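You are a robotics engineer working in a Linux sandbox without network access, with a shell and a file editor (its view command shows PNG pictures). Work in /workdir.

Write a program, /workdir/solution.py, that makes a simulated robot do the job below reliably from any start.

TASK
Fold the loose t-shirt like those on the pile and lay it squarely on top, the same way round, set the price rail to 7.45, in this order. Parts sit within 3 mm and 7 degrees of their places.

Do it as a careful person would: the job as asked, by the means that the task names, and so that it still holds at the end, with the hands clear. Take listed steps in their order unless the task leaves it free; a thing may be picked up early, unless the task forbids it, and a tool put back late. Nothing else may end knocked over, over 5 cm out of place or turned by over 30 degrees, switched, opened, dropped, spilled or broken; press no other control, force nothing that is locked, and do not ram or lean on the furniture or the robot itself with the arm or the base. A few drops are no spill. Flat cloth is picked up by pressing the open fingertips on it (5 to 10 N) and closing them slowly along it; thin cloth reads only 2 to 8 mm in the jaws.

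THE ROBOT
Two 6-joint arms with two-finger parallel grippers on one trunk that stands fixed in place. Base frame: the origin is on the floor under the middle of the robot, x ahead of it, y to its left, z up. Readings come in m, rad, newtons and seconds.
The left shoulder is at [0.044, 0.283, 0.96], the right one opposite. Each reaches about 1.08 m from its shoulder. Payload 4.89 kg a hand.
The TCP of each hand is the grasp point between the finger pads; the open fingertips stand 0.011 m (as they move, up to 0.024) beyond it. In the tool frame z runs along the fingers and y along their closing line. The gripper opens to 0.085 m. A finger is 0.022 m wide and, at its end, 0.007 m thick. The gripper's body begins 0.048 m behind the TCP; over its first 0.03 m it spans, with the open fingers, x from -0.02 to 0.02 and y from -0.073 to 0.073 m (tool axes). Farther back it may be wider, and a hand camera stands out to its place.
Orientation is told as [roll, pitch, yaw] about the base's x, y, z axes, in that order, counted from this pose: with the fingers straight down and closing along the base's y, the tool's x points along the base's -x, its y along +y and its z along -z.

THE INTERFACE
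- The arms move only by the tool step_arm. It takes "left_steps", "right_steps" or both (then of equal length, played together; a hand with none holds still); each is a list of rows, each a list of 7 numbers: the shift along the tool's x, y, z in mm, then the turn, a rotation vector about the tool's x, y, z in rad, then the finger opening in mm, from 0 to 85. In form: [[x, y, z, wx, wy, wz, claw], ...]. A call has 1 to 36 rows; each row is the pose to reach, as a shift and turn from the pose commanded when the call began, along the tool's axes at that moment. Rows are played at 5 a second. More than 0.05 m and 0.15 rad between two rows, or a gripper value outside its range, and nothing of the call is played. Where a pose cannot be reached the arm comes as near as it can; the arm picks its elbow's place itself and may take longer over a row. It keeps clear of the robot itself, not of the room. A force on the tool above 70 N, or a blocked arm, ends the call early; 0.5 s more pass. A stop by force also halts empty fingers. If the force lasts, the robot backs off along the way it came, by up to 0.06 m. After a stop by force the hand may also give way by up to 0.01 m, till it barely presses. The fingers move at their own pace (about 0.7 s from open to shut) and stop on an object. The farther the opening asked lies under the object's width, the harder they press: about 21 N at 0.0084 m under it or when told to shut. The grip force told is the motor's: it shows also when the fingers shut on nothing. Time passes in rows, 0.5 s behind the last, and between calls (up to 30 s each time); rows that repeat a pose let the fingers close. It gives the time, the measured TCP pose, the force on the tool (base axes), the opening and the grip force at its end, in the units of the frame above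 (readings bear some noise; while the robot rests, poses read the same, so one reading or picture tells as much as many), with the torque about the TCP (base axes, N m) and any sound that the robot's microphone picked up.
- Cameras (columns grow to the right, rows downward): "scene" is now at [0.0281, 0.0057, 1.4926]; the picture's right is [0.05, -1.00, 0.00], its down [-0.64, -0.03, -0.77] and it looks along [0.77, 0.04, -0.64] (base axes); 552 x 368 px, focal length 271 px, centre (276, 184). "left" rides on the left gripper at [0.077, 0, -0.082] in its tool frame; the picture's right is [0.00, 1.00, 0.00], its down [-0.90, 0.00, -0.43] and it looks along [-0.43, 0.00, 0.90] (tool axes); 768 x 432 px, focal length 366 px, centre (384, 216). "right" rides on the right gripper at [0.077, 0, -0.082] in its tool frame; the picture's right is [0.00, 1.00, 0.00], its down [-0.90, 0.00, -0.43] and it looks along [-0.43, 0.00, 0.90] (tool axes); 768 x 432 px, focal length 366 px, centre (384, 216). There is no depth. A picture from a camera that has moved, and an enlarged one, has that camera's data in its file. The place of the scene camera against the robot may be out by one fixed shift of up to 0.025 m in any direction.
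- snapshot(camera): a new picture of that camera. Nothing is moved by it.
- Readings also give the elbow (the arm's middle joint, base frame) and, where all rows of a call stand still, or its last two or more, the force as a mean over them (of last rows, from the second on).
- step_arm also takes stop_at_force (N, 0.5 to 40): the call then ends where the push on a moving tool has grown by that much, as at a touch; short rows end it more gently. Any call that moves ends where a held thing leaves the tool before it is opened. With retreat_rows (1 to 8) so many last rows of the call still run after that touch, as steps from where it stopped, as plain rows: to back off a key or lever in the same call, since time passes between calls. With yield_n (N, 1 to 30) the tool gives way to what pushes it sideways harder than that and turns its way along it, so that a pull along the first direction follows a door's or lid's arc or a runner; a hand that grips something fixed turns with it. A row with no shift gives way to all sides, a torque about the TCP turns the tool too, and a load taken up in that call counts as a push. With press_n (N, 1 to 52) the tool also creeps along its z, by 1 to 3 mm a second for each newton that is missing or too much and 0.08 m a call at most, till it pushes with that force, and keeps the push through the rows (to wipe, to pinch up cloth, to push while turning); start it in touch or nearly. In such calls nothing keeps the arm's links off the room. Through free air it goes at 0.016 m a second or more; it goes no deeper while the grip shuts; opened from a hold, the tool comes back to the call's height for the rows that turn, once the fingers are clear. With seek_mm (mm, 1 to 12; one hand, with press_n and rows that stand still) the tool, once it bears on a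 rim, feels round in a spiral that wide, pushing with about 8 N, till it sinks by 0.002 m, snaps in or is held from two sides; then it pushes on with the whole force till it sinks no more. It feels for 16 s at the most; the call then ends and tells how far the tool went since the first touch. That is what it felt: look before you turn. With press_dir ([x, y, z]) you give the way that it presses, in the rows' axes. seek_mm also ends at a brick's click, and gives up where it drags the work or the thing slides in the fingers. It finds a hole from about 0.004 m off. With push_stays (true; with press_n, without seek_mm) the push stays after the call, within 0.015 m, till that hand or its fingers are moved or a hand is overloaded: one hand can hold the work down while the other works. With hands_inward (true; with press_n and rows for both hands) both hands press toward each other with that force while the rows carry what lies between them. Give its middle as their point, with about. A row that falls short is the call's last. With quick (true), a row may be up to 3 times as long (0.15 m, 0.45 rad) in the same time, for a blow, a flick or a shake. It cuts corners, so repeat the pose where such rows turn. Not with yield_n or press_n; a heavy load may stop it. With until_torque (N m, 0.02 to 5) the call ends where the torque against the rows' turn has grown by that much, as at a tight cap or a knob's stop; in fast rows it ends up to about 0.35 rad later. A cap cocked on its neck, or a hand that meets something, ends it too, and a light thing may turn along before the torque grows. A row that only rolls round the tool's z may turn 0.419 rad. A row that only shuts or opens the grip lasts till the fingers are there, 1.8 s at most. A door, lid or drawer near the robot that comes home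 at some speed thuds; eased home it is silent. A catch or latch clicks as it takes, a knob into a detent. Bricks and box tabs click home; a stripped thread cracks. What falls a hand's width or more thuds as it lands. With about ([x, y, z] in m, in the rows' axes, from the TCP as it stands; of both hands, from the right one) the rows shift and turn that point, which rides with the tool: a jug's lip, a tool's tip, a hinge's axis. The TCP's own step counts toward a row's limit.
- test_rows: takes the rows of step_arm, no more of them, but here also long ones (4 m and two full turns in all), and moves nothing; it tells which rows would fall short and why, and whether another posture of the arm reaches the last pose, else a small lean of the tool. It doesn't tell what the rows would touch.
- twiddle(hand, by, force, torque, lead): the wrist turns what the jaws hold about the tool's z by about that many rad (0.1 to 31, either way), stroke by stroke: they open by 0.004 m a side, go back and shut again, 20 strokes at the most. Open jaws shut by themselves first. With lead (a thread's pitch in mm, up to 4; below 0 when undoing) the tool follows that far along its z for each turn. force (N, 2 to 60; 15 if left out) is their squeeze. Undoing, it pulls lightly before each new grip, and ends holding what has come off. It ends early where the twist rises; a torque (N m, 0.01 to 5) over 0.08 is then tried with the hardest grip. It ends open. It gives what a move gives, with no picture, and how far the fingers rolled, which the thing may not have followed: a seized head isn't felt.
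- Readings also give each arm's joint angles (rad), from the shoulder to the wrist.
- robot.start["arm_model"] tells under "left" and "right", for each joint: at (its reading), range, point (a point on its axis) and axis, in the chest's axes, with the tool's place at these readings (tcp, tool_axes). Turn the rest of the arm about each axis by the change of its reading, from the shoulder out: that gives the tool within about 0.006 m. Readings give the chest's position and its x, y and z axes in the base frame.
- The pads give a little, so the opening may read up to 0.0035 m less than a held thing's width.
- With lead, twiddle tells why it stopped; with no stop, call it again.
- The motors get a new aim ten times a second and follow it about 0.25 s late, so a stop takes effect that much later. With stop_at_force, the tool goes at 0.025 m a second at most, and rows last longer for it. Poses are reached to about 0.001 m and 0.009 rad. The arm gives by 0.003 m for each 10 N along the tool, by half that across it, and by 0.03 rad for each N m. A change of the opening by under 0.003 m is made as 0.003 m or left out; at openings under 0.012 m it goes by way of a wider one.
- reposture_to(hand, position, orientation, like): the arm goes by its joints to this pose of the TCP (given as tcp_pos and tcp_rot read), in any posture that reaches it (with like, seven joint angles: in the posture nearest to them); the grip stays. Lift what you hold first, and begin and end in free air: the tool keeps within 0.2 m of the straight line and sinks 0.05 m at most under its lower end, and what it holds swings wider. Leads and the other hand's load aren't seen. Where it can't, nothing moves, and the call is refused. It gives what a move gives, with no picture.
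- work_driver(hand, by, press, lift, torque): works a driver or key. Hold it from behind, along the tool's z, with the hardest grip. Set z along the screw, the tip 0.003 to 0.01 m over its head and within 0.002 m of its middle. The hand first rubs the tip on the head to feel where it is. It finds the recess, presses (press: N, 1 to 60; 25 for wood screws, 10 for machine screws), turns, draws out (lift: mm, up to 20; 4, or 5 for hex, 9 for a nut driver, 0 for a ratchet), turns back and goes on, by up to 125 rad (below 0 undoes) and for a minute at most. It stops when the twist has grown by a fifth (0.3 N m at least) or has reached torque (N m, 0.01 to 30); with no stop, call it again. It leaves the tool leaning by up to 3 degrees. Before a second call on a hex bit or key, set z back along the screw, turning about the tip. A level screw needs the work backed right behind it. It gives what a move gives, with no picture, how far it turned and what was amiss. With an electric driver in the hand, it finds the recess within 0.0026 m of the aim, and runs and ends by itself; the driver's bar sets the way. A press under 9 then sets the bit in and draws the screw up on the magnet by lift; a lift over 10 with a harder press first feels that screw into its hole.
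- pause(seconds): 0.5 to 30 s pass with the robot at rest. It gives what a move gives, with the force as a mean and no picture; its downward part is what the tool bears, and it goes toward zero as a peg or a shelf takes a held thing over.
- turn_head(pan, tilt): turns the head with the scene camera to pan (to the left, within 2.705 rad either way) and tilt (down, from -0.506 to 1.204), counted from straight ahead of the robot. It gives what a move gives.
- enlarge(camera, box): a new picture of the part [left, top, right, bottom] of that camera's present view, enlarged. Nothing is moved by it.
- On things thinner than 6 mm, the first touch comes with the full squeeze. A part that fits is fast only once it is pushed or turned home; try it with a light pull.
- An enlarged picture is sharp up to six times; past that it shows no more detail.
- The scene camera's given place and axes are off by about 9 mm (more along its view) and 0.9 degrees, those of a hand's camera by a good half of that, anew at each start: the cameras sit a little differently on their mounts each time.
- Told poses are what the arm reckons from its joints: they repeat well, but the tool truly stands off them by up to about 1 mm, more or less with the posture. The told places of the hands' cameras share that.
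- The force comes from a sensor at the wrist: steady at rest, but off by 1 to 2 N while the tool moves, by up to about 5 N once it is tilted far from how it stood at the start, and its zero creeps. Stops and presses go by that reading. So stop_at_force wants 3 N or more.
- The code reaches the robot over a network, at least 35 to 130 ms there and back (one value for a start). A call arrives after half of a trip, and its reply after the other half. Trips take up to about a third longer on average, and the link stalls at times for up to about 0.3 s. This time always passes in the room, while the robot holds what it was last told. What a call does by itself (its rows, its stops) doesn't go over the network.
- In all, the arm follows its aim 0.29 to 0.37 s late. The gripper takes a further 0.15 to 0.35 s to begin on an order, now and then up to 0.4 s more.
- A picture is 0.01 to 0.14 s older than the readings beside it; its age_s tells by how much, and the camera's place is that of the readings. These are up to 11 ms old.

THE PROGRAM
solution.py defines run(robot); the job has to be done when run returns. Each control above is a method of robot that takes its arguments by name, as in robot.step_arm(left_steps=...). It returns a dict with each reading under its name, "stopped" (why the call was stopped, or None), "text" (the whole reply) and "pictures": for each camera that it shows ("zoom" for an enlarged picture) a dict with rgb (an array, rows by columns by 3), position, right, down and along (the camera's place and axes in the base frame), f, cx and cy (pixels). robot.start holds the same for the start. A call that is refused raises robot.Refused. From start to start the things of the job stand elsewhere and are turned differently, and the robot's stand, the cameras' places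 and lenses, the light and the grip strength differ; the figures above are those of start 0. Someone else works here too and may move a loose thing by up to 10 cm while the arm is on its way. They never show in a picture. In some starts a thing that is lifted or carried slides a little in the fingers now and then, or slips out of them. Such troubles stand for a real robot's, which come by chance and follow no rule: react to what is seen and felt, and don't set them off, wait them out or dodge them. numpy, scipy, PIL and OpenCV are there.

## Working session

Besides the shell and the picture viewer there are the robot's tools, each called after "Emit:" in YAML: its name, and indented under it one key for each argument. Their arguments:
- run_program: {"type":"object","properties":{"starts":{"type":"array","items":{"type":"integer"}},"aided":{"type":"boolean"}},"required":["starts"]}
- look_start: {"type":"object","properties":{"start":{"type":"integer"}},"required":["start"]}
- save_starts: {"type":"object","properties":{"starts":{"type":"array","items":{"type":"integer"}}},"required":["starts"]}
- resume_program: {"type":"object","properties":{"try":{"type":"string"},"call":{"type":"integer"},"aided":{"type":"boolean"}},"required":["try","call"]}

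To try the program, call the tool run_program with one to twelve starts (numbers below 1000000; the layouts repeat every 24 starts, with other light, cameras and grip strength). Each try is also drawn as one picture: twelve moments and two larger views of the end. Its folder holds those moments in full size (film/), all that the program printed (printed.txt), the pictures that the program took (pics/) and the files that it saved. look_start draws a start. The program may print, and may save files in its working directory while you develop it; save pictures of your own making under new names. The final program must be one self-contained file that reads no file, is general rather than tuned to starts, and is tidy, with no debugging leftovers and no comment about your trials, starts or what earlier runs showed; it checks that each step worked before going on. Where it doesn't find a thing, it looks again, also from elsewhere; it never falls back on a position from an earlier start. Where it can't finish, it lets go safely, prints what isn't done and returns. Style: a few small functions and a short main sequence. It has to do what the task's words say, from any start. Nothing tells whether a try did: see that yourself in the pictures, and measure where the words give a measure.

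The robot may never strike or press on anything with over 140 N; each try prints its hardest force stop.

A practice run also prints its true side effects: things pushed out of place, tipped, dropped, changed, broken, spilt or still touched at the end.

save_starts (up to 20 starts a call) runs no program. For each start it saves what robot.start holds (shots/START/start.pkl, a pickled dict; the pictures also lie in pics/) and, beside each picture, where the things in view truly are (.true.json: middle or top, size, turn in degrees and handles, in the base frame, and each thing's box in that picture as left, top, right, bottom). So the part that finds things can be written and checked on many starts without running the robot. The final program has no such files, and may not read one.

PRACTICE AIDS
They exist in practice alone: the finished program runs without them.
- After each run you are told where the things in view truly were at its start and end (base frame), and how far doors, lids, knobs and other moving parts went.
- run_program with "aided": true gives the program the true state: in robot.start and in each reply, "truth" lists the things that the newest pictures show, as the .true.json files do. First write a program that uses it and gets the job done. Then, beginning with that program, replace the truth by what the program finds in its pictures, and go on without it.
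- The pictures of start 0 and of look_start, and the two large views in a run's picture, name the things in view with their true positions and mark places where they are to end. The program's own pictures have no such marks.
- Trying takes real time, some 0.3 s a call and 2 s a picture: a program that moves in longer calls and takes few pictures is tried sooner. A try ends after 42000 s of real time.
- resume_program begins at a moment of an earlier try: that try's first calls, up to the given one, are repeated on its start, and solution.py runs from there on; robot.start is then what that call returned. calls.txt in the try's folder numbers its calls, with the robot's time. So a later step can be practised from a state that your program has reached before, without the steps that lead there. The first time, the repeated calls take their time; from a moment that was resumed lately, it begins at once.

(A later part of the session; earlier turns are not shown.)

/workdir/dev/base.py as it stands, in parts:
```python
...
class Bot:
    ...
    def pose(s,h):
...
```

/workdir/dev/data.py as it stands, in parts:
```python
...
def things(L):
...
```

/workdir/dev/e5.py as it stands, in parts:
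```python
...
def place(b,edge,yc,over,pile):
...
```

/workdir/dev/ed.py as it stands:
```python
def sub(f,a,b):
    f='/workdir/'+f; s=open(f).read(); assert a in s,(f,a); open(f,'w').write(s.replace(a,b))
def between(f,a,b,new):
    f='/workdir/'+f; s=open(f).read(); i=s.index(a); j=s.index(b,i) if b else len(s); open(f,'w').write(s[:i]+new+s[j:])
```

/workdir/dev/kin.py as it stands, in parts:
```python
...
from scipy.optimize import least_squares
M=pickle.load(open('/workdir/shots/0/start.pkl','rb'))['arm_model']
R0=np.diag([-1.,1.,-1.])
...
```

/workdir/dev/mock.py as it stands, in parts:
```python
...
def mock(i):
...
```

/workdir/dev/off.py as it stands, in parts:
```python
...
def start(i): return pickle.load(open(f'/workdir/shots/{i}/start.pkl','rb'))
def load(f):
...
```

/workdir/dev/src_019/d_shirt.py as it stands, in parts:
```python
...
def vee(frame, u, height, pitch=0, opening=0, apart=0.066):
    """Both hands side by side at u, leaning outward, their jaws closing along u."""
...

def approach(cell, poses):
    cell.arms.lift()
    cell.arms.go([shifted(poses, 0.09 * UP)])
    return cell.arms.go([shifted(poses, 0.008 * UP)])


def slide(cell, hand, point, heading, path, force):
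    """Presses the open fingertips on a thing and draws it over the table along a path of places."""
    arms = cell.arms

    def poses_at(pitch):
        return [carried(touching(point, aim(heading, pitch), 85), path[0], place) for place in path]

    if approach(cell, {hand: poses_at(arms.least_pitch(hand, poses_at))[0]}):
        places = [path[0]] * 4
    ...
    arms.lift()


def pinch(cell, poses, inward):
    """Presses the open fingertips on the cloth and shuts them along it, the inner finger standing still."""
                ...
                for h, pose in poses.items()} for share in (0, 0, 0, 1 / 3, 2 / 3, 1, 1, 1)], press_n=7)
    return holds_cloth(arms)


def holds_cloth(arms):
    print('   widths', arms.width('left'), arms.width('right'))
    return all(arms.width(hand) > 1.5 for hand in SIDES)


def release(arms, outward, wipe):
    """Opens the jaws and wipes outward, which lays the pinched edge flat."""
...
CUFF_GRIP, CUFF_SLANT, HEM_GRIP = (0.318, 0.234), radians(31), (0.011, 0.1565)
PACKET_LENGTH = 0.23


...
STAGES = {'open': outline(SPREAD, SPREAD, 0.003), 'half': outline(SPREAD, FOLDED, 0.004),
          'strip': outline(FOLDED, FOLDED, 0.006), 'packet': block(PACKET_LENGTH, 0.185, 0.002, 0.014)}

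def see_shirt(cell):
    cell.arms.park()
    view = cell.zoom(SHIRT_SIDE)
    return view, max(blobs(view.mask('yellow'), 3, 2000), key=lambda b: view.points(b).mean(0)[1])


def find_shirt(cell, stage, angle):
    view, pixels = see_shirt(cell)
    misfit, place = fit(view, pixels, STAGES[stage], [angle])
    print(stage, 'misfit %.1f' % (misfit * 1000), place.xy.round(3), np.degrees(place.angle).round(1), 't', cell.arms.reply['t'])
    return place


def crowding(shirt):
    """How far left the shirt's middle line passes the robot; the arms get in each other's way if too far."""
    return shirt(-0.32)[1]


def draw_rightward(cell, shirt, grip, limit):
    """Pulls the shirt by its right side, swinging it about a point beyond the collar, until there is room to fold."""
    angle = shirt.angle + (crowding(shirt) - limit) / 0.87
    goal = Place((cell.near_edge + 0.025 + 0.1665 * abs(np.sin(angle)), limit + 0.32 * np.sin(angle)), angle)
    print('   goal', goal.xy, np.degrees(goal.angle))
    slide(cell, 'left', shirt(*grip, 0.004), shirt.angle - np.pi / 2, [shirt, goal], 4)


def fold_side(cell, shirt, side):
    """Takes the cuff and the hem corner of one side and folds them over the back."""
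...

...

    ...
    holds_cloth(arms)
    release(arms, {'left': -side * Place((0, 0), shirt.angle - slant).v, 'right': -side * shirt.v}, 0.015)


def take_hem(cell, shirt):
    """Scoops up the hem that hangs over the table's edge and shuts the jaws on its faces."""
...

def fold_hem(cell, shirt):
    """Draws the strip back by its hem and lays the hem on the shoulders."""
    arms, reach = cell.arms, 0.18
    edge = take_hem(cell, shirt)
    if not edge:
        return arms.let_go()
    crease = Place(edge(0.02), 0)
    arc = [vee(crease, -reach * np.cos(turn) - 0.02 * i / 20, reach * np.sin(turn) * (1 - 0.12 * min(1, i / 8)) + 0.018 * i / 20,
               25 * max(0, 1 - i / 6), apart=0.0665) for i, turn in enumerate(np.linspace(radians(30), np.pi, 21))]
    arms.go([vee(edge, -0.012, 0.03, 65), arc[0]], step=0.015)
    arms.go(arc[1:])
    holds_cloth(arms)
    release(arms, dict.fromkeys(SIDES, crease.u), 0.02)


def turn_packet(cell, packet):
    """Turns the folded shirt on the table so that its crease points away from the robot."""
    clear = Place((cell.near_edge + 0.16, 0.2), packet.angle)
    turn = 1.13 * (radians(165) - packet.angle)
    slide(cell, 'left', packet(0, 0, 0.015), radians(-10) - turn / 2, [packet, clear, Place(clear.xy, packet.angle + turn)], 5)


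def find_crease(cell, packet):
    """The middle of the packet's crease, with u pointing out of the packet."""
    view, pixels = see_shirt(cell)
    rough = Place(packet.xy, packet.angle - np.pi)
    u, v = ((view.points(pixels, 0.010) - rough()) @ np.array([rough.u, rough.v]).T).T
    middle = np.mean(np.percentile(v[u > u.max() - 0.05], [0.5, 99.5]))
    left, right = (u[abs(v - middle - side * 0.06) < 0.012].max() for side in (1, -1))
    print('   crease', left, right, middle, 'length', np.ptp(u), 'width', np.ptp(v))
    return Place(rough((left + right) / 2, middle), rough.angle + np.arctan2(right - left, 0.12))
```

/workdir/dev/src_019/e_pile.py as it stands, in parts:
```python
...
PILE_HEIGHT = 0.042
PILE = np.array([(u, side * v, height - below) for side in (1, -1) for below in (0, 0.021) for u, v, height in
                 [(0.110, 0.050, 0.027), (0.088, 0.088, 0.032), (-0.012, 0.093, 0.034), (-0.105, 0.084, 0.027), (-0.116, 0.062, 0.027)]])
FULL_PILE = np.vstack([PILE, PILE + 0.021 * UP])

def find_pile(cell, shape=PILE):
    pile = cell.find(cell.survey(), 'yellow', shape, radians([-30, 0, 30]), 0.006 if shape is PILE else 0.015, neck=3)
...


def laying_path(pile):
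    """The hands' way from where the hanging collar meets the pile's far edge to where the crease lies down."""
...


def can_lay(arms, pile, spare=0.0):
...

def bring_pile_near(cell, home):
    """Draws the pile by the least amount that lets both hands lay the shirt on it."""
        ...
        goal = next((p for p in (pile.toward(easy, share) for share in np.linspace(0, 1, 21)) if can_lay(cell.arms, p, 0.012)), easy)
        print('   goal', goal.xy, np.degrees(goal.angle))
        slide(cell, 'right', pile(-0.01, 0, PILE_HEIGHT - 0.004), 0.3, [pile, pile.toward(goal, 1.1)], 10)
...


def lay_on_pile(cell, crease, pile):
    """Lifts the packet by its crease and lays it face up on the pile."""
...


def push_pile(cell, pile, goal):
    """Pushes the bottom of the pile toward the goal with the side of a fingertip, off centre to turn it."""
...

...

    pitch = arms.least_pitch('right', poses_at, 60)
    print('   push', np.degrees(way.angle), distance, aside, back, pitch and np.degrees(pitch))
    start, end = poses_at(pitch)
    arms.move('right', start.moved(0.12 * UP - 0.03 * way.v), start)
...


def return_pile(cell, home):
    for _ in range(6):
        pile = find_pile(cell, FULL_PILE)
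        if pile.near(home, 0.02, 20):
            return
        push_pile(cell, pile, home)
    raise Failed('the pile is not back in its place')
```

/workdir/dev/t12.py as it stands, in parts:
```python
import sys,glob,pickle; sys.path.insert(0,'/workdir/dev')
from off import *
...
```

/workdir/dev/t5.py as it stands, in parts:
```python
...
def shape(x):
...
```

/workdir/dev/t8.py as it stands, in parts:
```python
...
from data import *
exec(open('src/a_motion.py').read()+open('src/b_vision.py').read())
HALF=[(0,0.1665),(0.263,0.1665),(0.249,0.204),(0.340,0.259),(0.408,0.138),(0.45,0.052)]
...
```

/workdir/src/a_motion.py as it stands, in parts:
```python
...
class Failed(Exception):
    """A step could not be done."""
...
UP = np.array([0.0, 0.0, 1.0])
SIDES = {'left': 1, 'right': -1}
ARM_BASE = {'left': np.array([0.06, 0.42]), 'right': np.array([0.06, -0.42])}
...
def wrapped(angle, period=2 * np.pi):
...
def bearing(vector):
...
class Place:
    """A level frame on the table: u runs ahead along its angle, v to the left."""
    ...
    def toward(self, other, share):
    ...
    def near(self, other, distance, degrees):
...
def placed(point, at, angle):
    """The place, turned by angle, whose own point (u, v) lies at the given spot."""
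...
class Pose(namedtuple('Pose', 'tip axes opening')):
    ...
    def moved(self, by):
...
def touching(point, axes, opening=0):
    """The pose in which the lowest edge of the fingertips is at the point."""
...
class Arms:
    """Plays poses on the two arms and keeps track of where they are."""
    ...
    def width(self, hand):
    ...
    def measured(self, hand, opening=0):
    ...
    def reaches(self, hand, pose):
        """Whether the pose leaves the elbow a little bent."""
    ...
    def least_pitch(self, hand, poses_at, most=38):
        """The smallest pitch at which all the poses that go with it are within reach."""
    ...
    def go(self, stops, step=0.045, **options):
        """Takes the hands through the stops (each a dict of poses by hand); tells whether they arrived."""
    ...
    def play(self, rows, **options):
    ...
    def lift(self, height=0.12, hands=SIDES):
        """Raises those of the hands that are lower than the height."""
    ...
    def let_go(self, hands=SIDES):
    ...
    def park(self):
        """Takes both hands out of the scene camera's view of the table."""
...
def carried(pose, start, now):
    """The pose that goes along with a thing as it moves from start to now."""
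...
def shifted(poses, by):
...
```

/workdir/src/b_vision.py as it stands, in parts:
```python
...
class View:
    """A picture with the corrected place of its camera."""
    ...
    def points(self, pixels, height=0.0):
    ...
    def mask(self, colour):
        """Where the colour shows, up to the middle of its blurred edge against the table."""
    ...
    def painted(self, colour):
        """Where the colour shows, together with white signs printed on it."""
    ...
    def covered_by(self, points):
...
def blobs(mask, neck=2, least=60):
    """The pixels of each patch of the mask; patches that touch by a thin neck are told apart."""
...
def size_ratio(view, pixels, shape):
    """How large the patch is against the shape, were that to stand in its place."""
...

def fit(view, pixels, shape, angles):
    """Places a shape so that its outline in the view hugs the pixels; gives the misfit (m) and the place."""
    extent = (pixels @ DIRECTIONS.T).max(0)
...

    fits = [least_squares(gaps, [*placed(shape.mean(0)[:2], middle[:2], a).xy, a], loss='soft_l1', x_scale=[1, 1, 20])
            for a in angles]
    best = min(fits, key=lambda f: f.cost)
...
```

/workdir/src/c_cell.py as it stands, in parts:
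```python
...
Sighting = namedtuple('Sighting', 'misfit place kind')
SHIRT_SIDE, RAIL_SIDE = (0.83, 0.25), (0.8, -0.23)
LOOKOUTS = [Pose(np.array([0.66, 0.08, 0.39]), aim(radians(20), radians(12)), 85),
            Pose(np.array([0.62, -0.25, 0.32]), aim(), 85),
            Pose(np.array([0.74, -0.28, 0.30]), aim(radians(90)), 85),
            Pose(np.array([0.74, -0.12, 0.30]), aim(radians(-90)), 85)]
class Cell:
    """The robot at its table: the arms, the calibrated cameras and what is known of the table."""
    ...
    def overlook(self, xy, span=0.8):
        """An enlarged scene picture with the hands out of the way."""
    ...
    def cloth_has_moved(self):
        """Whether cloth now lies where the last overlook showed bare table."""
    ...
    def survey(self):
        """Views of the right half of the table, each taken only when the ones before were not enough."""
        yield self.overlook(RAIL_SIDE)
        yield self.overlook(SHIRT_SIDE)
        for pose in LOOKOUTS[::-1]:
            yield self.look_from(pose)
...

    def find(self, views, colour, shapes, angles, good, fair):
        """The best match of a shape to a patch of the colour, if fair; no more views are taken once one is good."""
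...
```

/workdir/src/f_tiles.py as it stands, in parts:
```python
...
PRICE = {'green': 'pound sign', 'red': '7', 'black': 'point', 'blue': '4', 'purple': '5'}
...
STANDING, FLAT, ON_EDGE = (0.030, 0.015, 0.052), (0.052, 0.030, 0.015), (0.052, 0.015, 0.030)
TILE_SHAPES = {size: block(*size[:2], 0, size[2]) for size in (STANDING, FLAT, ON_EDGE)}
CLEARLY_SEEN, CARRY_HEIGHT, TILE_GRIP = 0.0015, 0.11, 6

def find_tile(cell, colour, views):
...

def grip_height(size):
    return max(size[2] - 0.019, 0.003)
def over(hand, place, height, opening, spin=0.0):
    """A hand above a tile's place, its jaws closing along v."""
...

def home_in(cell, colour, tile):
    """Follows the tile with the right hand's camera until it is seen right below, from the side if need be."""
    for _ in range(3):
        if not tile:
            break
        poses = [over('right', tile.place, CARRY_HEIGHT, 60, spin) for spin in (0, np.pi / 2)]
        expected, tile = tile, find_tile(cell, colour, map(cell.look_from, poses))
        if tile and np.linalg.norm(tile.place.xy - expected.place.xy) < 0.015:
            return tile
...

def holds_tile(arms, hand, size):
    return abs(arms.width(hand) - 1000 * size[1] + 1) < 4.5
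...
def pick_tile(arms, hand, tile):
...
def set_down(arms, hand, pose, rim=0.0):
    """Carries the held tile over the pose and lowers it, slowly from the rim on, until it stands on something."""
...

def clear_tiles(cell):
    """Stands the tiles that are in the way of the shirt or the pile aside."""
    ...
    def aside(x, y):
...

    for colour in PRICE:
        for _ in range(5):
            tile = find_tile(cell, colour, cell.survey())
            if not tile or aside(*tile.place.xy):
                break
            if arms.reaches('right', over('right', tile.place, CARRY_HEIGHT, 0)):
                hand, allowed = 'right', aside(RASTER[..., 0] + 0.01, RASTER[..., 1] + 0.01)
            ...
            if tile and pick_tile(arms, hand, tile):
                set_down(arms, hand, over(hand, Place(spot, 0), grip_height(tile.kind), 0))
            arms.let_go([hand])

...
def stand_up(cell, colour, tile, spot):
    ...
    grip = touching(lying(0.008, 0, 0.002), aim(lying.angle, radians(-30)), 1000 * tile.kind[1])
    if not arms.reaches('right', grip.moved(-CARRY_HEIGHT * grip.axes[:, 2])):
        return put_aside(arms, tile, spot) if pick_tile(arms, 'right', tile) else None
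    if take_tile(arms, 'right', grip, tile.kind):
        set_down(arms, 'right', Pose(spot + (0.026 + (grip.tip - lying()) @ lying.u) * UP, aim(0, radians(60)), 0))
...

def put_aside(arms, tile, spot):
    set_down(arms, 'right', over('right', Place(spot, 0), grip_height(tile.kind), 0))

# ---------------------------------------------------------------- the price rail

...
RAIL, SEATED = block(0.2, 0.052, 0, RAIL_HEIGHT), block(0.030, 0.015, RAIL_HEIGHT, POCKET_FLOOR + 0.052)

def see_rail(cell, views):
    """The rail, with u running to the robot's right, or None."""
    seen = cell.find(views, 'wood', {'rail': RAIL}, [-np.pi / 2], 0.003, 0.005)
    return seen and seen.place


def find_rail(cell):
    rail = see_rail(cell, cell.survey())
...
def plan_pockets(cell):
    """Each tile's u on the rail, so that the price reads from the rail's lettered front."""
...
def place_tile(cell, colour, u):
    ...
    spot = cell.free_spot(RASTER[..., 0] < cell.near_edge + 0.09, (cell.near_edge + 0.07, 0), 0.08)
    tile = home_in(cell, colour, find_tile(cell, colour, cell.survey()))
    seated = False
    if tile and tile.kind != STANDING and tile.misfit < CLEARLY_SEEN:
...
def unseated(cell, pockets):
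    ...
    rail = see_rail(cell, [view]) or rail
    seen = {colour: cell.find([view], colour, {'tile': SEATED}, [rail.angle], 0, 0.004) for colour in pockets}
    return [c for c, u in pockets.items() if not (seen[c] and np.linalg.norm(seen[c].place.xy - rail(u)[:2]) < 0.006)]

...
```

```bash
cd /workdir && python3 - <<'E'
import sys; sys.path.insert(0,'/workdir/dev')
from ed import *
import pickle
s=pickle.load(open('/workdir/shots/0/start.pkl','rb'))
print(s['arm_model']['right']['range'])
f='src/f_tiles.py'
between(f,'def put_aside','# -----','')
between(f,'def clear_tiles','def clear_tiles','''def put_aside(arms, hand, tile, spot):
    set_down(arms, hand, over(hand, Place(spot, 0), grip_height(tile.kind), 0))


''')
sub(f,"set_down(arms, hand, over(hand, Place(spot, 0), grip_height(tile.kind), 0))\n            arms","put_aside(arms, hand, tile, spot)\n            arms")
sub(f,"            put_aside(arms, tile, spot)","            put_aside(arms, 'right', tile, spot)")
sub(f,"""        return put_aside(arms, tile, spot) if pick_tile(arms, 'right', tile) else None
    if take_tile""","""        if pick_tile(arms, 'right', tile):
            put_aside(arms, 'right', tile, spot)
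    elif take_tile""")

f='src/d_shirt.py'
between(f,'def approach','def slide','''def approach(cell, poses):
    """Brings the hands to just above the poses; tells whether they are there and the cloth still lies as seen."""
    cell.arms.lift()
    cell.arms.go([shifted(poses, 0.09 * UP)])
    return cell.arms.go([shifted(poses, 0.008 * UP)]) and not cell.cloth_has_moved()


''')
sub(f,"    print('   widths', arms.width('left'), arms.width('right'))\n","")
between(f,'def see_shirt','def crowding','''def see_shirt(cell):
    """A view of the shirt, which is the leftmost yellow patch, and its pixels."""
    for xy, span in ((SHIRT_SIDE, 0.8), (SHIRT_SIDE, 1.4)):
        view = cell.overlook(xy, span)
        patches = blobs(view.mask('yellow'), 3, 1300 / span ** 2)
        if patches:
            return view, max(patches, key=lambda pixels: view.points(pixels).mean(0)[1])
    raise Failed('the shirt was not found')


def find_shirt(cell, stages, angle):
    """The shirt's place and at which of the stages of folding it is."""
    view, pixels = see_shirt(cell)
    shirt = min((Sighting(*fit(view, pixels, STAGES[stage], angle + radians([-20, 0, 20]), radians(60)), stage)
                 for stage in stages), key=lambda s: s.misfit)
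    if shirt.misfit > 0.014:
        raise Failed('the shirt does not lie in a shape that can be folded')
    return shirt


''')
between(f,'def draw_rightward','def fold_side','''def draw_rightward(cell, shirt, grip, limit):
    """Pulls the shirt by its right side, swinging it about a point beyond the collar, until there is room to fold."""
    angle = shirt.angle + (crowding(shirt) - limit) / 0.87
    goal = Place((cell.near_edge + 0.025 + 0.1665 * abs(np.sin(angle)), limit + 0.32 * np.sin(angle)), angle)
    slide(cell, 'left', shirt(*grip, 0.004), shirt.angle - np.pi / 2, [shirt, goal], 4)


''')
sub(f,"    holds_cloth(arms)\n    release(arms, {'left'","    release(arms, {'left'")
between(f,'def fold_hem',None,'''def fold_hem(cell, shirt):
    """Draws the strip back by its hem and lays the hem on the shoulders."""
    arms = cell.arms
    edge = take_hem(cell, shirt)
    if not edge:
        return arms.let_go()
    crease, further = Place(edge(0.04), 0), 2 * (shirt.xy[0] - edge.xy[0] + OVERHANG)
    arc = [vee(crease, -0.19 * np.cos(turn) + (further - 0.01) * share, (0.19 - 0.025 * share) * np.sin(turn) + 0.018 * share,
               25 * max(0, 1 - 3.3 * share), apart=0.0665)
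           for share, turn in zip(np.linspace(0, 1, 19), np.linspace(radians(45), np.pi, 19))]
    arms.go([vee(edge, -0.012, 0.03, 65), arc[0]], step=0.015)
    arms.go(arc[1:])
    release(arms, dict.fromkeys(SIDES, crease.u), 0.02)


def fold_next(cell, shirt, last_try):
    """Slides the shirt to where its next fold can be made or, if it is there, makes that fold."""
    stage, shirt = shirt.kind, shirt.place
    over_edge = Place((cell.near_edge - OVERHANG + 0.004, 0.17), -0.15 * shirt.angle)
    if stage == 'open' and crowding(shirt) > 0.235 and not last_try:
        draw_rightward(cell, shirt, (0.16, -0.13), 0.2)
    elif stage == 'half' and crowding(shirt) > 0.065 and not last_try:
        draw_rightward(cell, shirt, (0.16, -0.06), 0.025)
    elif stage != 'strip':
        fold_side(cell, shirt, -1 if stage == 'open' else 1)
    elif last_try or (abs(cell.near_edge - OVERHANG - shirt.xy[0]) < 0.009 and abs(shirt.angle) < radians(3)):
        fold_hem(cell, shirt)
    else:
        slide(cell, 'left', shirt(0.1, 0, 0.006), shirt.angle, [shirt, over_edge], 4)


def fold_shirt(cell):
    """Folds both sides in and the hem up, looking after each move; gives the place of the packet."""
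    shirt = find_shirt(cell, ['open'], 0)
    for stage, folded in zip(STAGES, list(STAGES)[1:]):
        for move in range(7):
            fold_next(cell, shirt, last_try=move > 3)
            shirt = find_shirt(cell, [stage, folded], shirt.place.angle)
            if shirt.kind == folded:
                break
        else:
            raise Failed('the shirt could not be picked up to fold it')
    return shirt.place


def crease_grips(crease):
    return {hand: touching(pose.tip, pose.axes, 56) for hand, pose in vee(crease, -0.008, 0).items()}


def turn_packet(cell, packet):
    """Turns the folded shirt on the table until its crease points away from the robot, within reach of both hands."""
    def fit_to_lift(place, spare):
        grips = crease_grips(Place(place(-PACKET_LENGTH / 2 - spare), place.angle - np.pi))
        return place.angle > radians(150) and all(cell.arms.reaches(h, p.moved(0.09 * UP)) for h, p in grips.items())

    goals = [Place((cell.near_edge + 0.135, y), radians(165)) for y in np.arange(0.2, 0.12, -0.01)]
    goal = next((place for place in goals if fit_to_lift(place, 0.025)), goals[-1])
    for _ in range(4):
        if fit_to_lift(packet, 0.005):
            return packet
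        turn = 1.13 * (goal.angle - packet.angle)
        slide(cell, 'left', packet(0, 0, 0.015), radians(-10) - turn / 2,
              [packet, Place(goal.xy, packet.angle + turn)], 5)
        stayed = cell.arms.pose['left'].axes
        packet = find_shirt(cell, ['packet'], goal.angle if cell.arms.pressed else packet.angle).place
    raise Failed('the folded shirt could not be turned round')


def find_crease(cell, packet):
    """The middle of the packet's crease, with u pointing out of the packet."""
    view, pixels = see_shirt(cell)
    rough = Place(packet.xy, packet.angle - np.pi)
    u, v = ((view.points(pixels, 0.010) - rough()) @ np.array([rough.u, rough.v]).T).T
    middle = np.mean(np.percentile(v[u > u.max() - 0.05], [0.5, 99.5]))
    left, right = (u[abs(v - middle - side * 0.06) < 0.012].max() for side in (1, -1))
    return Place(rough((left + right) / 2, middle), rough.angle + np.arctan2(right - left, 0.12))


''')
sub(f,"PACKET_LENGTH = 0.23\n","PACKET_LENGTH, OVERHANG = 0.235, 0.032\n")
sub(f,'''        slide(cell, 'left', packet(0, 0, 0.015), radians(-10) - turn / 2,
              [packet, Place(goal.xy, packet.angle + turn)], 5)
        stayed = cell.arms.pose['left'].axes
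        packet = find_shirt(cell, ['packet'], goal.angle if cell.arms.pressed else packet.angle).place
''','''        turned = slide(cell, 'left', packet(0, 0, 0.015), radians(-10) - turn / 2,
                       [packet, Place(goal.xy, packet.angle + turn)], 5)
        packet = find_shirt(cell, ['packet'], goal.angle if turned else packet.angle).place
''')
between(f,'    if approach(cell, {hand: poses_at','def pinch','''    there = approach(cell, {hand: poses_at(arms.least_pitch(hand, poses_at))[0]})
    if there:
        places = [path[0]] * 4
        for a, b in zip(path, path[1:]):
            count = 1 + int(max(np.linalg.norm(b.xy - a.xy) / 0.015, abs(b.angle - a.angle) / 0.135))
            places += [a.toward(b, i / count) for i in range(1, count + 1)]
        arms.play([{hand: carried(arms.pose[hand], path[0], place)} for place in (places + path[-1:])[:36]], press_n=force)
    arms.lift()
    return there


''')
f='src/b_vision.py'
sub(f,'def fit(view, pixels, shape, angles):\n    """Places a shape so that its outline in the view hugs the pixels; gives the misfit (m) and the place."""',
 'def fit(view, pixels, shape, angles):\n    """Places a shape, turned near one of the angles, so that its outline hugs the pixels; gives misfit (m) and place."""')
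sub(f,'''    fits = [least_squares(gaps, [*placed(shape.mean(0)[:2], middle[:2], a).xy, a], loss='soft_l1', x_scale=[1, 1, 20])
            for a in angles]''','''    fits = [least_squares(gaps, [*placed(shape.mean(0)[:2], middle[:2], a).xy, a], loss='soft_l1', x_scale=[1, 1, 20],
                          bounds=([-9, -9, a - 0.8], [9, 9, a + 0.8])) for a in angles]''')
sub('src/d_shirt.py',"angle + radians([-20, 0, 20]), radians(60)), stage)","angle + radians([-15, 15])), stage)")
E
sed -n '/^def slide/,/^def pinch/p' src/d_shirt.py
```

```text
[[-2.96706, 2.96706], [-1.65806, 1.95477], [0.0, 0.0], [0.03491, 2.86234], [-1.15192, 4.76475], [-2.96706, 2.96706], [-3.05433, 3.05433]]
def slide(cell, hand, point, heading, path, force):
    """Presses the open fingertips on a thing and draws it over the table along a path of places."""
    arms = cell.arms

    def poses_at(pitch):
        return [carried(touching(point, aim(heading, pitch), 85), path[0], place) for place in path]

    there = approach(cell, {hand: poses_at(arms.least_pitch(hand, poses_at))[0]})
    if there:
        places = [path[0]] * 4
        for a, b in zip(path, path[1:]):
            count = 1 + int(max(np.linalg.norm(b.xy - a.xy) / 0.015, abs(b.angle - a.angle) / 0.135))
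            places += [a.toward(b, i / count) for i in range(1, count + 1)]
        arms.play([{hand: carried(arms.pose[hand], path[0], place)} for place in (places + path[-1:])[:36]], press_n=force)
    arms.lift()
    return there


def pinch(cell, poses, inward):
```

```bash
cd /workdir && python3 - <<'E'
import sys; sys.path.insert(0,'/workdir/dev')
from ed import *
f='src/f_tiles.py'
sub(f,"over(hand, Place(spot, 0), grip_height","over(hand, Place(spot, radians(-60)), grip_height")
sub(f,"""    if not arms.reaches('right', grip.moved(-CARRY_HEIGHT * grip.axes[:, 2])):
""","""    twisted = abs(wrapped(lying.angle - bearing(lying.xy - ARM_BASE['right']))) > radians(150)
    if twisted or not arms.reaches('right', grip.moved(-CARRY_HEIGHT * grip.axes[:, 2])):
""")
f='src/e_pile.py'
between(f,'def find_pile','def laying_path','''def find_pile(cell, shape=PILE, good=0.006):
    pile = cell.find(cell.survey(), 'yellow', {'pile': shape}, radians([-25, 25]), good, good + 0.005)
    if not pile:
        raise Failed('the pile was not found')
    return pile.place


''')
between(f,'        print(\'   goal','def push_pile','''        if not slide(cell, 'right', pile(-0.01, 0, PILE_HEIGHT - 0.004), 0.3, [pile, goal], 10):
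            return bring_pile_near(cell, find_pile(cell))
        pile = find_pile(cell)
    raise Failed('the pile could not be brought within reach')


def lay_on_pile(cell, packet, pile):
    """Lifts the packet by its crease and lays it face up on the pile; tells whether it could be picked up."""
    arms, crease = cell.arms, find_crease(cell, packet)
    if not pinch(cell, crease_grips(crease), dict.fromkeys(SIDES, -crease.u)):
        arms.let_go()
        return False
    arms.go([vee(crease, u, height, pitch, apart=0.0665) for u, height, pitch in
             [(-0.04, 0.04, 0), (-0.10, 0.17, 10), (-0.14, 0.29, 30)]], step=0.02)
    far, *down = laying_path(pile)
    arms.go([far] * 4, step=0.02)
    arms.go(down + down[-1:], step=0.012)
    arms.go([vee(pile, u, PILE_HEIGHT + height, 45, 30) for u, height in [(-0.09, 0.014), (-0.097, 0.018), (-0.15, 0.04)]], step=0.012)
    arms.lift(0.16)
    return True


''')
between(f,'def bring_pile_near','def lay_on_pile','''def bring_pile_near(cell):
    """Draws the pile by the least amount that lets both hands lay the shirt on it; gives its old and its new place."""
    home = pile = find_pile(cell)
    for _ in range(5):
        if can_lay(cell.arms, pile):
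            return home, pile
        easy = Place((min(pile.xy[0], 0.95), -0.06), np.clip(pile.angle, radians(4), radians(13)))
        goal = next((p for p in (pile.toward(easy, share) for share in np.linspace(0, 1, 21)) if can_lay(cell.arms, p, 0.012)), easy)
        drawn = slide(cell, 'right', pile(-0.01, 0, PILE_HEIGHT - 0.004), 0.3, [pile, goal], 10)
        untouched, pile = pile is home and not drawn, find_pile(cell)
        home = pile if untouched else home
    raise Failed('the pile could not be brought within reach')


''')
sub(f,"    print('   push', np.degrees(way.angle), distance, aside, back, pitch and np.degrees(pitch))\n","")
between(f,'def return_pile',None,'''def return_pile(cell, home):
    for _ in range(7):
        pile = find_pile(cell, FULL_PILE, 0.012)
        if pile.near(home, 0.02, 20):
            return
        push_pile(cell, pile, home)
    raise Failed('the pile is not back in its place')


def stack_shirt(cell):
    clear_tiles(cell)
    packet = turn_packet(cell, fold_shirt(cell))
    home, pile = bring_pile_near(cell)
    try:
        if not any(lay_on_pile(cell, packet, pile) for _ in range(3)):
            raise Failed('the folded shirt could not be picked up')
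    finally:
        return_pile(cell, home)


''')
open('/workdir/src/z_main.py','w').write('''# ---------------------------------------------------------------- the job

def attempt(cell, what, step, *arguments):
    """Runs a step; where it can't be finished, lets go and says so."""
    try:
        step(cell, *arguments)
    except (Failed, cell.robot.Refused) as reason:
        cell.arms.let_go()
        print(f'Not done: {what} ({reason}).')


def run(robot):
    try:
        cell = Cell(robot)
        pockets = plan_pockets(cell)
    except (Failed, robot.Refused) as reason:
        print(f'Not done: the shirt and the price ({reason}).')
        return
    attempt(cell, 'folding the shirt onto the pile', stack_shirt)
    attempt(cell, 'setting the price', set_price, pockets)
    cell.arms.park()
''')
E
cat > dev/hooks.py <<'E'
np.set_printoptions(precision=3,suppress=True,linewidth=200)
import pickle as _pk, time as _time
_CELL=[None]
def _t(): return 't=%.0f'%_CELL[0].arms.reply['t']
def _fmt(x):
    if isinstance(x,Place): return '(%.3f %.3f %.1f)'%(*x.xy,np.degrees(x.angle))
    if isinstance(x,Sighting): return '%s %.1fmm %s'%({STANDING:'up',FLAT:'FLAT',ON_EDGE:'EDGE'}.get(x.kind,x.kind),1000*x.misfit,_fmt(x.place))
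    if isinstance(x,tuple): return ' '.join(map(_fmt,x))
    return str(x)
_play=Arms.play
def play(self,rows,**o):
    ok=_play(self,rows,**o)
    if not ok and 'stop_at_force' not in o:
        print('  NOT ARRIVED t=%.0f'%self.reply['t'],(self.reply['stopped'] or '')[:70],o,*['%s want %s got %s'%(h,g.tip,self.measured(h).tip) for h,g in rows[-1].items()])
    return ok
Arms.play=play
_feel=Cell.feel_table
def feel(self):
    _CELL[0]=self; _feel(self); _pk.dump(self.errors,open('errors.pkl','wb'))
    _pk.dump((self.near_edge,self.right_edge,self.arms.table,self.overview.picture),open('cell.pkl','wb'))
Cell.feel_table=feel
_zoom=Cell.zoom
_TRUTH={}
def zoom(self,xy,span=0.8):
    _en=self.robot.enlarge
    class R:
        def __getattr__(s,k): return getattr(rob,k)
        def enlarge(s,**k):
            r=rob.enlarge(**k); t=r.get('truth') or []
            if isinstance(t,dict): t=t.get('things') or sum([v['things'] if isinstance(v,dict) else v for v in t.values()],[])
            for x in t: _TRUTH[x['name']]=x
            return r
    rob=self.robot; self.robot=R()
    try: return _zoom(self,xy,span)
    finally: self.robot=rob
Cell.zoom=zoom
_moved=Cell.cloth_has_moved
def moved(self):
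    r=_moved(self)
    if r: print('  CLOTH MOVED',_t())
    return r
Cell.cloth_has_moved=moved
def _shirt_truth(P=None):
    s=_TRUTH.get('yellow t-shirt')
    if not s: return ''
    c=np.array(s['corners'])[:,:2]; e=[c[1]-c[0],c[2]-c[1]]
    if P is None: return ''
    L=lambda p:((np.array(p)[...,:2]-P.xy)@np.array([P.u[:2],P.v[:2]]).T*1000).round().astype(int).tolist()
    return '\n      true corners %s own %s neck %s z %.3f top %.3f'%(L(c),L(s['own_corners']),L(s['neck']),s['neck'][2]-0.74,s['top_z']-0.74)
def _log(name,extra=None):
    f=globals()[name]
    def g(*a,**k):
        r=f(*a,**k); print(name,*[x for x in a if isinstance(x,str)],'->',_fmt(r),_t(),extra(r,*a) if extra else ''); return r
    globals()[name]=g
def _sh(r,cell,*a):
    if r.kind=='packet': _zoom(cell,r.place.xy,0.4)
    return _shirt_truth(r.place) if r.kind in('packet','strip') else ''
_log('find_shirt',_sh); _log('find_crease',lambda r,*a:_shirt_truth(r)); _log('bring_pile_near')
def _pl(r,cell,*a):
    if a: _zoom(cell,r.xy,0.35); return _shirt_truth(r)
    return ''
_log('find_pile',_pl)
_log('holds_cloth',lambda r,arms:'%.1f %.1f'%(arms.width('left'),arms.width('right')))
_log('home_in'); _log('toward_top'); _log('unseated')
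_log('seat_tile',lambda r,cell,*a:'foot %.4f w %.1f'%(cell.arms.pose['right'].tip[2]-0.033,cell.arms.width('right')))
_sd=set_down
def set_down(arms,hand,pose,rim=0.0):
    _sd(arms,hand,pose,rim); print('   set_down',hand,pose.tip,'short by %.4f'%(arms.pose[hand].tip[2]-pose.tip[2]),arms.reply[hand+'_contact_force'],'w %.1f'%arms.width(hand),(arms.reply['stopped'] or '')[17:60])
_tt=take_tile
def take_tile(arms,hand,grip,size):
    r=_tt(arms,hand,grip,size)
    if not r: print('   TAKE FAILED',hand,grip.tip,arms.width(hand))
    return r
E
bash dev/build.sh src/z_main.py && cat dev/mock.py | head -60; cat dev/data.py; python3 -c "
import pickle; print(len(pickle.load(open('/workdir/dev/cal.pkl','rb'))))"
```

```text
import sys; sys.path.insert(0,'dev')
from data import *
from rect import *
import rect
np.set_printoptions(precision=3,suppress=True)
class Mock:
    def __init__(s,i):
        s.start=start(i); s.L=logs(i); s.t=0; s.w=3
        s.p={h:(np.array(s.start[h+'_tcp_pos']),aim()) for h in SIDES}; s.g=dict.fromkeys(SIDES,85)
    def step_arm(s,**k):
        for h in SIDES:
            if h+'_steps' in k:
                R=np.array(k[h+'_steps']); assert 1<=len(R)<=36; R0=np.vstack([np.zeros(7),R])
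                assert np.linalg.norm(np.diff(R0[:,:3],axis=0),axis=1).max()<=50,R; assert (R[:,6]>=0).all() and (R[:,6]<=85).all()
                Q=Rotation.from_rotvec(R0[:,3:6]); assert (Q[:-1].inv()*Q[1:]).magnitude().max()<=0.15,(Q[:-1].inv()*Q[1:]).magnitude()
                p,r=s.p[h]
                for row,q in zip(R,Q[1:]):
                    P=Pose(p+r@row[:3]/1000+FINGERTIP*(r@q.as_matrix())[:,2]-0.74*UP,r@q.as_matrix(),0)
                    if not s.arms.reaches(h,P): print('     unreachable',h,P.tip); break
                s.p[h]=(p+r@R[-1,:3]/1000,r@Q[-1].as_matrix()); s.g[h]=R[-1,6]
        s.t+=len(R)*0.2+0.6; d={'t':s.t,'stopped':None,'text':''}
        for h in SIDES: d.update({h+'_tcp_pos':s.p[h][0],h+'_tcp_rot':Rotation.from_matrix(s.p[h][1]@FINGERS_DOWN).as_euler('xyz'),h+'_width':max(s.g[h],s.w)/1000,h+'_contact_force':np.zeros(3)})
        return d
    def enlarge(s,camera,box): return {'pictures':{'zoom':s.L['zl' if box[0]<150 else 'zr']['pic']}}
    def snapshot(s,camera): return {'pictures':{camera:s.L['scene' if camera=='scene' else 'v1']['pic']}}
def mock(i):
    m=Mock(i); c=Cell.__new__(Cell); c.robot=m; c.arms=m.arms=Arms(m); c.errors,(c.near_edge,c.right_edge)=pickle.load(open('dev/cal.pkl','rb'))[i]
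    c.top=np.array([[x,y,0] for x in (c.near_edge,1.25) for y in (c.right_edge,0.8)]); c.overview=c.snapshot('scene'); return c
if __name__=='__main__':
  for i in [10]:
    print('---',i); cell=mock(i); arms=cell.arms; e=cell.near_edge
    home=find_pile(cell); reads_rightward(cell)
    easy = Place((min(home.xy[0], 0.95), -0.06), np.clip(home.angle, radians(4), radians(13)))
    goal = next((p for p in (home.toward(easy, share) for share in np.linspace(0, 1, 21)) if can_lay(cell.arms, p, 0.012)), None)
    print('goal',goal and (goal.xy,np.degrees(goal.angle))); goal=goal or easy
    slide(cell, 'right', home(-0.01, 0, PILE_HEIGHT - 0.004), 0.3, [home, home.toward(goal, 1.1)], 10)
    if np.linalg.norm(goal.xy-home.xy)>0.01: push_pile(cell,goal,home)
    if i in (10,):
        shirt=find_shirt(cell,'open',0); draw_rightward(cell,shirt,(0.16,-0.13),0.2); fold_side(cell,Place((e+0.04,0.24),0.1),-1); fold_side(cell,Place((e+0.06,0.12),0.25),1)
        fold_hem(cell,Place((e-0.03,0.17),0)); turn_packet(cell,Place((e+0.12,0.17),0)); find_crease(cell,Place((e+0.16,0.2),2.9))
        lay_on_pile(cell,Place((e+0.27,0.17),-0.26),goal)
        cell.robot.w=15; cell.errors['left']=np.zeros(6)
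        try: clear_tiles(cell,home); set_price(cell,True)
        except Failed as x: print(x)
import pickle,glob,numpy as np,cv2,sys
sys.path.insert(0,'/workdir/dev')
from off import *
def logs(i):
    f=sorted(glob.glob(f'/workdir/runs/01[67]_start{i}/log.pkl'))[-1]
    L={l['tag']:l for l in pickle.load(open(f,'rb'))}
    for l in L.values():
        for k in ('position','right','down','along'): l['pic'][k]=np.array(l['pic'][k],float)
    return L
def things(L):
    T={}
    for l in L.values():
        for t in l['truth']:
            n=t['name']
            if 'folded' in n: n='top' if t['centre'][2]>0.76 else 'bottom'
            T[n]=t
    return T
12
```

```bash
cd /workdir && cat > dev/t13.py <<'E'
import sys,time; sys.path.insert(0,'dev')
from mock import *
from multiprocessing import Pool
names={'green':'green pound tile','red':'red seven tile','black':'black point tile','blue':'blue four tile','purple':'purple five tile'}
def job(i):
    c=mock(i); L=c.robot.L; T=things(L); out=[]
    for tag,l in L.items():
        if tag in('scene',): continue
        cam='scene' if tag[0]=='z' else 'right'
        v=View(l['pic'],cam,c.errors[cam])
        for col,n in names.items():
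            if n not in T: continue
            t=time.process_time(); s=find_tile(c,col,[v]); t=time.process_time()-t
            if s: out.append((i,tag,col,s.kind==STANDING,s.misfit*1e3,1e3*np.linalg.norm(s.place.xy-T[n]['centre'][:2]),abs(np.degrees(wrapped(s.place.angle-radians(T[n]['yaw']),np.pi))),t))
            else: out.append((i,tag,col,None,9,0,0,t))
    return out
if __name__=='__main__':
    R=sum(Pool(6).map(job,range(12)),[])
    for tag in sorted({r[1] for r in R}):
        r=[x for x in R if x[1]==tag]; g=[x for x in r if x[4]<1.5]
        print(tag,len(r),'good',len(g),'fair',sum(1.5<=x[4]<9 for x in r),'err',np.percentile([x[5] for x in g],[50,90,100]).round(1) if g else '', 'ang',np.percentile([x[6] for x in g],[50,90,100]).round(0) if g else '','cpu %.2f'%np.mean([x[7] for x in r]))
    for x in R:
        if x[4]<1.5 and (x[5]>8 or not x[3] or x[6]>25): print('BADGOOD',x[:4],np.round(x[4:7],1))
    print('fair wrong',[(x[0],x[1],x[2],round(x[4],1)) for x in R if 1.5<=x[4]<9 and x[5]>30])
    print('zr not good',[(x[0],x[2],round(x[4],1)) for x in R if x[1]=='zr' and x[4]>=1.5])
E
OMP_NUM_THREADS=1 python3 dev/t13.py
```

```text
rail0 60 good 25 fair 10 err [ 0.9  3.1 14.4] ang [1. 4. 7.] cpu 0.28
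rail90 60 good 13 fair 14 err [ 1.   3.2 15. ] ang [ 2.  4. 15.] cpu 0.26
tile 60 good 33 fair 4 err [ 0.8  1.1 13.4] ang [ 1.  3. 18.] cpu 0.20
v1 60 good 50 fair 10 err [  0.9   2.2 606.8] ang [ 1.  3. 23.] cpu 0.27
v2 60 good 44 fair 14 err [ 1.5  5.  19.5] ang [ 2.  3. 88.] cpu 0.39
v3 60 good 38 fair 7 err [ 0.9  1.9 14.3] ang [ 1.  3. 18.] cpu 0.33
v4 60 good 47 fair 11 err [  1.    4.6 189.4] ang [ 1.  6. 64.] cpu 0.36
v5 60 good 22 fair 17 err [0.7 1.5 2.1] ang [1. 4. 7.] cpu 0.21
v6 60 good 32 fair 10 err [0.8 1.7 2.3] ang [ 1.  2. 10.] cpu 0.26
zl 60 good 35 fair 8 err [ 1.2 12.9 23.1] ang [ 1.  8. 89.] cpu 0.15
zr 60 good 58 fair 2 err [  1.9  21.2 409.7] ang [ 2. 76. 90.] cpu 0.18
BADGOOD (1, 'rail0', 'blue', False) [ 0.9 14.2  7. ]
BADGOOD (2, 'v3', 'black', False) [ 1.4 14.3 18.4]
BADGOOD (2, 'rail90', 'black', False) [ 1.1 15.  14.9]
BADGOOD (2, 'tile', 'blue', False) [ 0.8 13.4 18. ]
BADGOOD (2, 'zr', 'green', False) [  1.4 409.7  14.3]
BADGOOD (2, 'zr', 'black', False) [ 1.  21.6 80.3]
BADGOOD (3, 'v1', 'purple', False) [ 0.7 15.   5.5]
BADGOOD (3, 'v4', 'black', False) [  1.3 189.4  63.7]
BADGOOD (3, 'zr', 'black', False) [ 1.2 21.1 86.9]
BADGOOD (4, 'zr', 'black', False) [ 1.1 22.9 75.5]
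BADGOOD (5, 'rail0', 'black', False) [ 0.7 14.4  5.2]
BADGOOD (5, 'zr', 'purple', False) [ 0.6 21.2 88.8]
BADGOOD (6, 'v2', 'black', False) [ 0.9 19.5 87.9]
BADGOOD (6, 'zl', 'red', False) [ 1.3 12.7 17.1]
BADGOOD (6, 'zl', 'black', False) [ 1.  13.9  6.9]
BADGOOD (6, 'zl', 'purple', False) [ 0.5 11.8  0.7]
BADGOOD (6, 'zr', 'black', False) [ 1.1 13.6  7. ]
BADGOOD (6, 'zr', 'purple', False) [ 0.5 12.3  1.7]
BADGOOD (7, 'v1', 'black', False) [  1.2 606.8  23.5]
BADGOOD (7, 'v1', 'purple', False) [ 0.8 13.8  5. ]
BADGOOD (7, 'v2', 'purple', False) [ 1.2 14.6 12.7]
BADGOOD (7, 'zr', 'green', False) [ 0.5 12.6  1.2]
BADGOOD (8, 'zl', 'black', False) [ 1.  23.1 77.5]
BADGOOD (8, 'zl', 'purple', False) [ 0.4 13.1  3.2]
BADGOOD (8, 'zr', 'red', False) [ 0.7 12.8  6.6]
BADGOOD (8, 'zr', 'black', False) [ 0.7 22.7 78.6]
BADGOOD (8, 'zr', 'purple', False) [ 0.5 13.   3.3]
BADGOOD (9, 'v2', 'blue', False) [ 1.3 12.7  1.6]
BADGOOD (10, 'v1', 'black', False) [ 0.8 10.   2. ]
BADGOOD (10, 'v2', 'purple', False) [ 0.7 13.1  0.4]
BADGOOD (10, 'zl', 'purple', False) [ 0.6 21.4 89.1]
BADGOOD (10, 'zr', 'purple', False) [ 0.5 21.1 89.8]
BADGOOD (11, 'zr', 'black', False) [ 1.  21.6 83.9]
fair wrong [(0, 'v5', 'green', np.float64(2.8)), (0, 'v6', 'black', np.float64(3.8)), (0, 'zl', 'green', np.float64(2.1)), (1, 'rail0', 'black', np.float64(2.1)), (2, 'v2', 'black', np.float64(2.1)), (2, 'v4', 'black', np.float64(2.5)), (2, 'v5', 'green', np.float64(2.4)), (2, 'v6', 'green', np.float64(3.0)), (2, 'v6', 'black', np.float64(3.9)), (2, 'tile', 'black', np.float64(3.4)), (3, 'v5', 'green', np.float64(2.7)), (3, 'v5', 'black', np.float64(2.7)), (3, 'zl', 'green', np.float64(1.6)), (4, 'v2', 'black', np.float64(3.4)), (4, 'v5', 'green', np.float64(3.2)), (5, 'v5', 'green', np.float64(2.9)), (5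, 'v5', 'black', np.float64(2.8)), (5, 'v6', 'green', np.float64(3.9)), (5, 'tile', 'black', np.float64(2.9)), (5, 'zl', 'black', np.float64(3.7)), (6, 'v1', 'black', np.float64(3.8)), (6, 'v5', 'green', np.float64(2.9)), (6, 'v5', 'black', np.float64(1.8)), (7, 'v2', 'black', np.float64(2.4)), (7, 'v4', 'black', np.float64(2.7)), (7, 'v5', 'green', np.float64(3.8)), (7, 'v6', 'black', np.float64(3.3)), (7, 'rail90', 'black', np.float64(1.8)), (7, 'zl', 'green', np.float64(1.5)), (8, 'v5', 'green', np.float64(3.4)), (9, 'v5', 'green', np.float64(3.1)), (9, 'v6', 'green', np.float64(3.7)), (9, 'v3', 'black', np.float64(3.2)), (9, 'rail0', 'black', np.float64(3.7)), (9, 'tile', 'green', np.float64(3.2)), (9, 'zl', 'green', np.float64(1.5)), (10, 'v5', 'green', np.float64(2.9)), (10, 'v3', 'black', np.float64(3.2)), (10, 'rail90', 'black', np.float64(3.0)), (10, 'tile', 'black', np.float64(3.5)), (11, 'v2', 'black', np.float64(2.3)), (11, 'v5', 'green', np.float64(3.1)), (11, 'zl', 'green', np.float64(2.4))]
zr not good [(4, 'purple', np.float64(1.5)), (9, 'black', np.float64(1.5))]
```

```bash
cd /workdir && python3 - <<'E'
import sys; sys.path.insert(0,'/workdir/dev')
from ed import *
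f='src/c_cell.py'
sub(f,"        yield self.overlook(SHIRT_SIDE)\n        for pose in LOOKOUTS[::-1]:","        for pose in LOOKOUTS[::-1]:")
between(f,'    def find(self',None,'''    def sightings(self, view, colour, shapes, angles, worst):
        """All fair matches of the shapes, given by kind, to the patches of the colour on the table."""
        mask = view.painted(colour) & view.covered_by(np.vstack([self.top, self.top + 0.055 * UP]))
        matches = [Sighting(*fit(view, pixels, shape, angles), kind) for pixels in blobs(mask, 2) + blobs(mask, 5)
                   for kind, shape in shapes.items() if 0.6 < size_ratio(view, pixels, shape) < 1.7]
        return [match for match in matches if match.misfit < worst]

    def find(self, views, colour, shape, angles, good):
        """The place of a thing by the first view that shows it well, else by the best of them, or None."""
        seen = []
        for view in views:
            seen += self.sightings(view, colour, {colour: shape}, angles, 2 * good)
            if any(match.misfit < good for match in seen):
                break
        return min(seen, key=lambda match: match.misfit).place if seen else None


''')
f='src/e_pile.py'
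sub(f,"{'pile': shape}, radians([-25, 25]), good, good + 0.005)","shape, radians([-25, 25]), good)")
sub(f,"    return pile.place\n","    return pile\n")
f='src/f_tiles.py'
between(f,'CLEARLY_SEEN, CARRY','def grip_height','''TILE_ANGLES = radians([0, 45, 90, 135])
CLEARLY_SEEN, CARRY_HEIGHT, TILE_GRIP = 0.002, 0.11, 6


def find_tile(cell, colour, views):
    """How and where the tile rests, as two views agree; one alone can't tell a standing tile from a lying one."""
    earlier, agreed = [], []
    for view in views:
        now = cell.sightings(view, colour, TILE_SHAPES, TILE_ANGLES, 0.004)
        agreed += [a._replace(misfit=(a.misfit + b.misfit) / 2 + np.linalg.norm(a.place.xy - b.place.xy) / 5)
                   for a in now for b in earlier if a.kind == b.kind]
        earlier += now
        if any(tile.misfit < CLEARLY_SEEN for tile in agreed):
            break
    return min((tile for tile in agreed if tile.misfit < 0.007), key=lambda tile: tile.misfit, default=None)


''')
between(f,'def home_in','def holds_tile','''def home_in(cell, colour, tile):
    """The tile as the right hand's camera sees it from right above, or None if it is no longer there."""
    poses = [over('right', tile.place, CARRY_HEIGHT, 60, spin) for spin in (0, np.pi / 2)]
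    place = cell.find(map(cell.look_from, poses), colour, TILE_SHAPES[tile.kind], [tile.place.angle], CLEARLY_SEEN)
    return tile._replace(place=place) if place and np.linalg.norm(place.xy - tile.place.xy) < 0.012 else None


''')
between(f,'    for colour in PRICE:\n        for _ in range(5)','            if arms.reaches(\'right\', over','''    def in_the_way(colour, views):
        tile = find_tile(cell, colour, views)
        return tile if tile and not aside(*tile.place.xy) else None

    first_views = list(cell.survey())
    for colour in [colour for colour in PRICE if in_the_way(colour, first_views)]:
        for _ in range(5):
            tile = in_the_way(colour, cell.survey())
            if not tile:
                break
''')
between(f,'def see_rail','def find_rail','''def see_rail(cell, views):
    """The rail, with u running to the robot's right, or None."""
    return cell.find(views, 'wood', RAIL, [-np.pi / 2], 0.003)


''')
sub(f,"""    tile = home_in(cell, colour, find_tile(cell, colour, cell.survey()))
""","""    tile = find_tile(cell, colour, cell.survey())
    tile = tile and home_in(cell, colour, tile)
""")
sub(f,"""    seen = {colour: cell.find([view], colour, {'tile': SEATED}, [rail.angle], 0, 0.004) for colour in pockets}
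    return [c for c, u in pockets.items() if not (seen[c] and np.linalg.norm(seen[c].place.xy - rail(u)[:2]) < 0.006)]""",
"""    return [colour for colour, u in pockets.items() if not any(
        tile.place.near(Place(rail(u), rail.angle), 0.006, 30)
        for tile in cell.sightings(view, colour, {colour: SEATED}, [rail.angle], 0.004))]""")
E
cat > dev/t13.py <<'E'
import sys,time; sys.path.insert(0,'dev')
from mock import *
from multiprocessing import Pool
names={'green':'green pound tile','red':'red seven tile','black':'black point tile','blue':'blue four tile','purple':'purple five tile'}
def job(i):
    c=mock(i); L=c.robot.L; T=things(L); out=[]
    V={t:View(L[t]['pic'],'scene' if t[0]=='z' else 'right',c.errors['scene' if t[0]=='z' else 'right']) for t in ('zr','v4','v3','v2','v1')}
    if i==0: print({t:v.place.round(2) for t,v in V.items()})
    for col,n in names.items():
        used=[]
        def views():
            for t,v in V.items(): used.append(t); yield v
        s=find_tile(c,col,views())
        out.append((i,col,len(used))+((s.kind==STANDING,s.misfit*1e3,1e3*np.linalg.norm(s.place.xy-T[n]['centre'][:2]),abs(np.degrees(wrapped(s.place.angle-radians(T[n]['yaw']),np.pi)))) if s else (None,9,0,0)))
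    p=c.find([V['zr']],'yellow',PILE,radians([-25,25]),0.006); r=see_rail(c,[V['zr']])
    print(i,'pile',p and (1e3*(p.xy-T['top']['centre'][:2])).round(),'rail',r and (1e3*(r.xy-T['price rail']['centre'][:2])).round())
    return out
if __name__=='__main__':
    R=sum(Pool(6).map(job,range(12)),[])
    print(np.bincount([r[2] for r in R]),np.percentile([r[4:] for r in R],[50,90,100],axis=0).round(1))
    for x in R:
        if x[4]>2 or x[5]>5 or not x[3] or x[6]>12: print(x[:4],np.round(x[4:],1))
E
OMP_NUM_THREADS=1 python3 dev/t13.py
```

```text
2 pile [-0.  2.] rail [1. 0.]
3 pile [1. 4.] rail [3. 0.]
10 pile [-3.  2.] rail [ 3. -0.]
{'zr': array([ 0.  , -0.  ,  0.75]), 'v4': array([ 0.83, -0.23,  0.4 ]), 'v3': array([ 0.74, -0.05,  0.4 ]), 'v2': array([ 0.74, -0.35,  0.4 ]), 'v1': array([ 0.55, -0.25,  0.42])}
0 pile [-2.  1.] rail [ 0. -1.]
9 pile [-1.  2.] rail [-0. -0.]
5 pile [-2.  1.] rail [ 0. -1.]
8 pile [-1.  0.] rail [ 1. -1.]
4 pile [-1.  3.] rail [2. 0.]
7 pile [-1.  4.] rail [3. 0.]
1 pile [-1.  3.] rail [2. 1.]
6 pile [-2.  2.] rail [ 1. -1.]
11 pile [-1.  1.] rail [ 2. -1.]
[ 0  0 48  6  3  3] [[1.3 1.  1.2]
 [1.8 2.5 2.8]
 [9.  5.9 6.6]]
(4, 'purple', 3, True) [1.6 5.9 1. ]
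(7, 'black', 5, None) [9 0 0]
```

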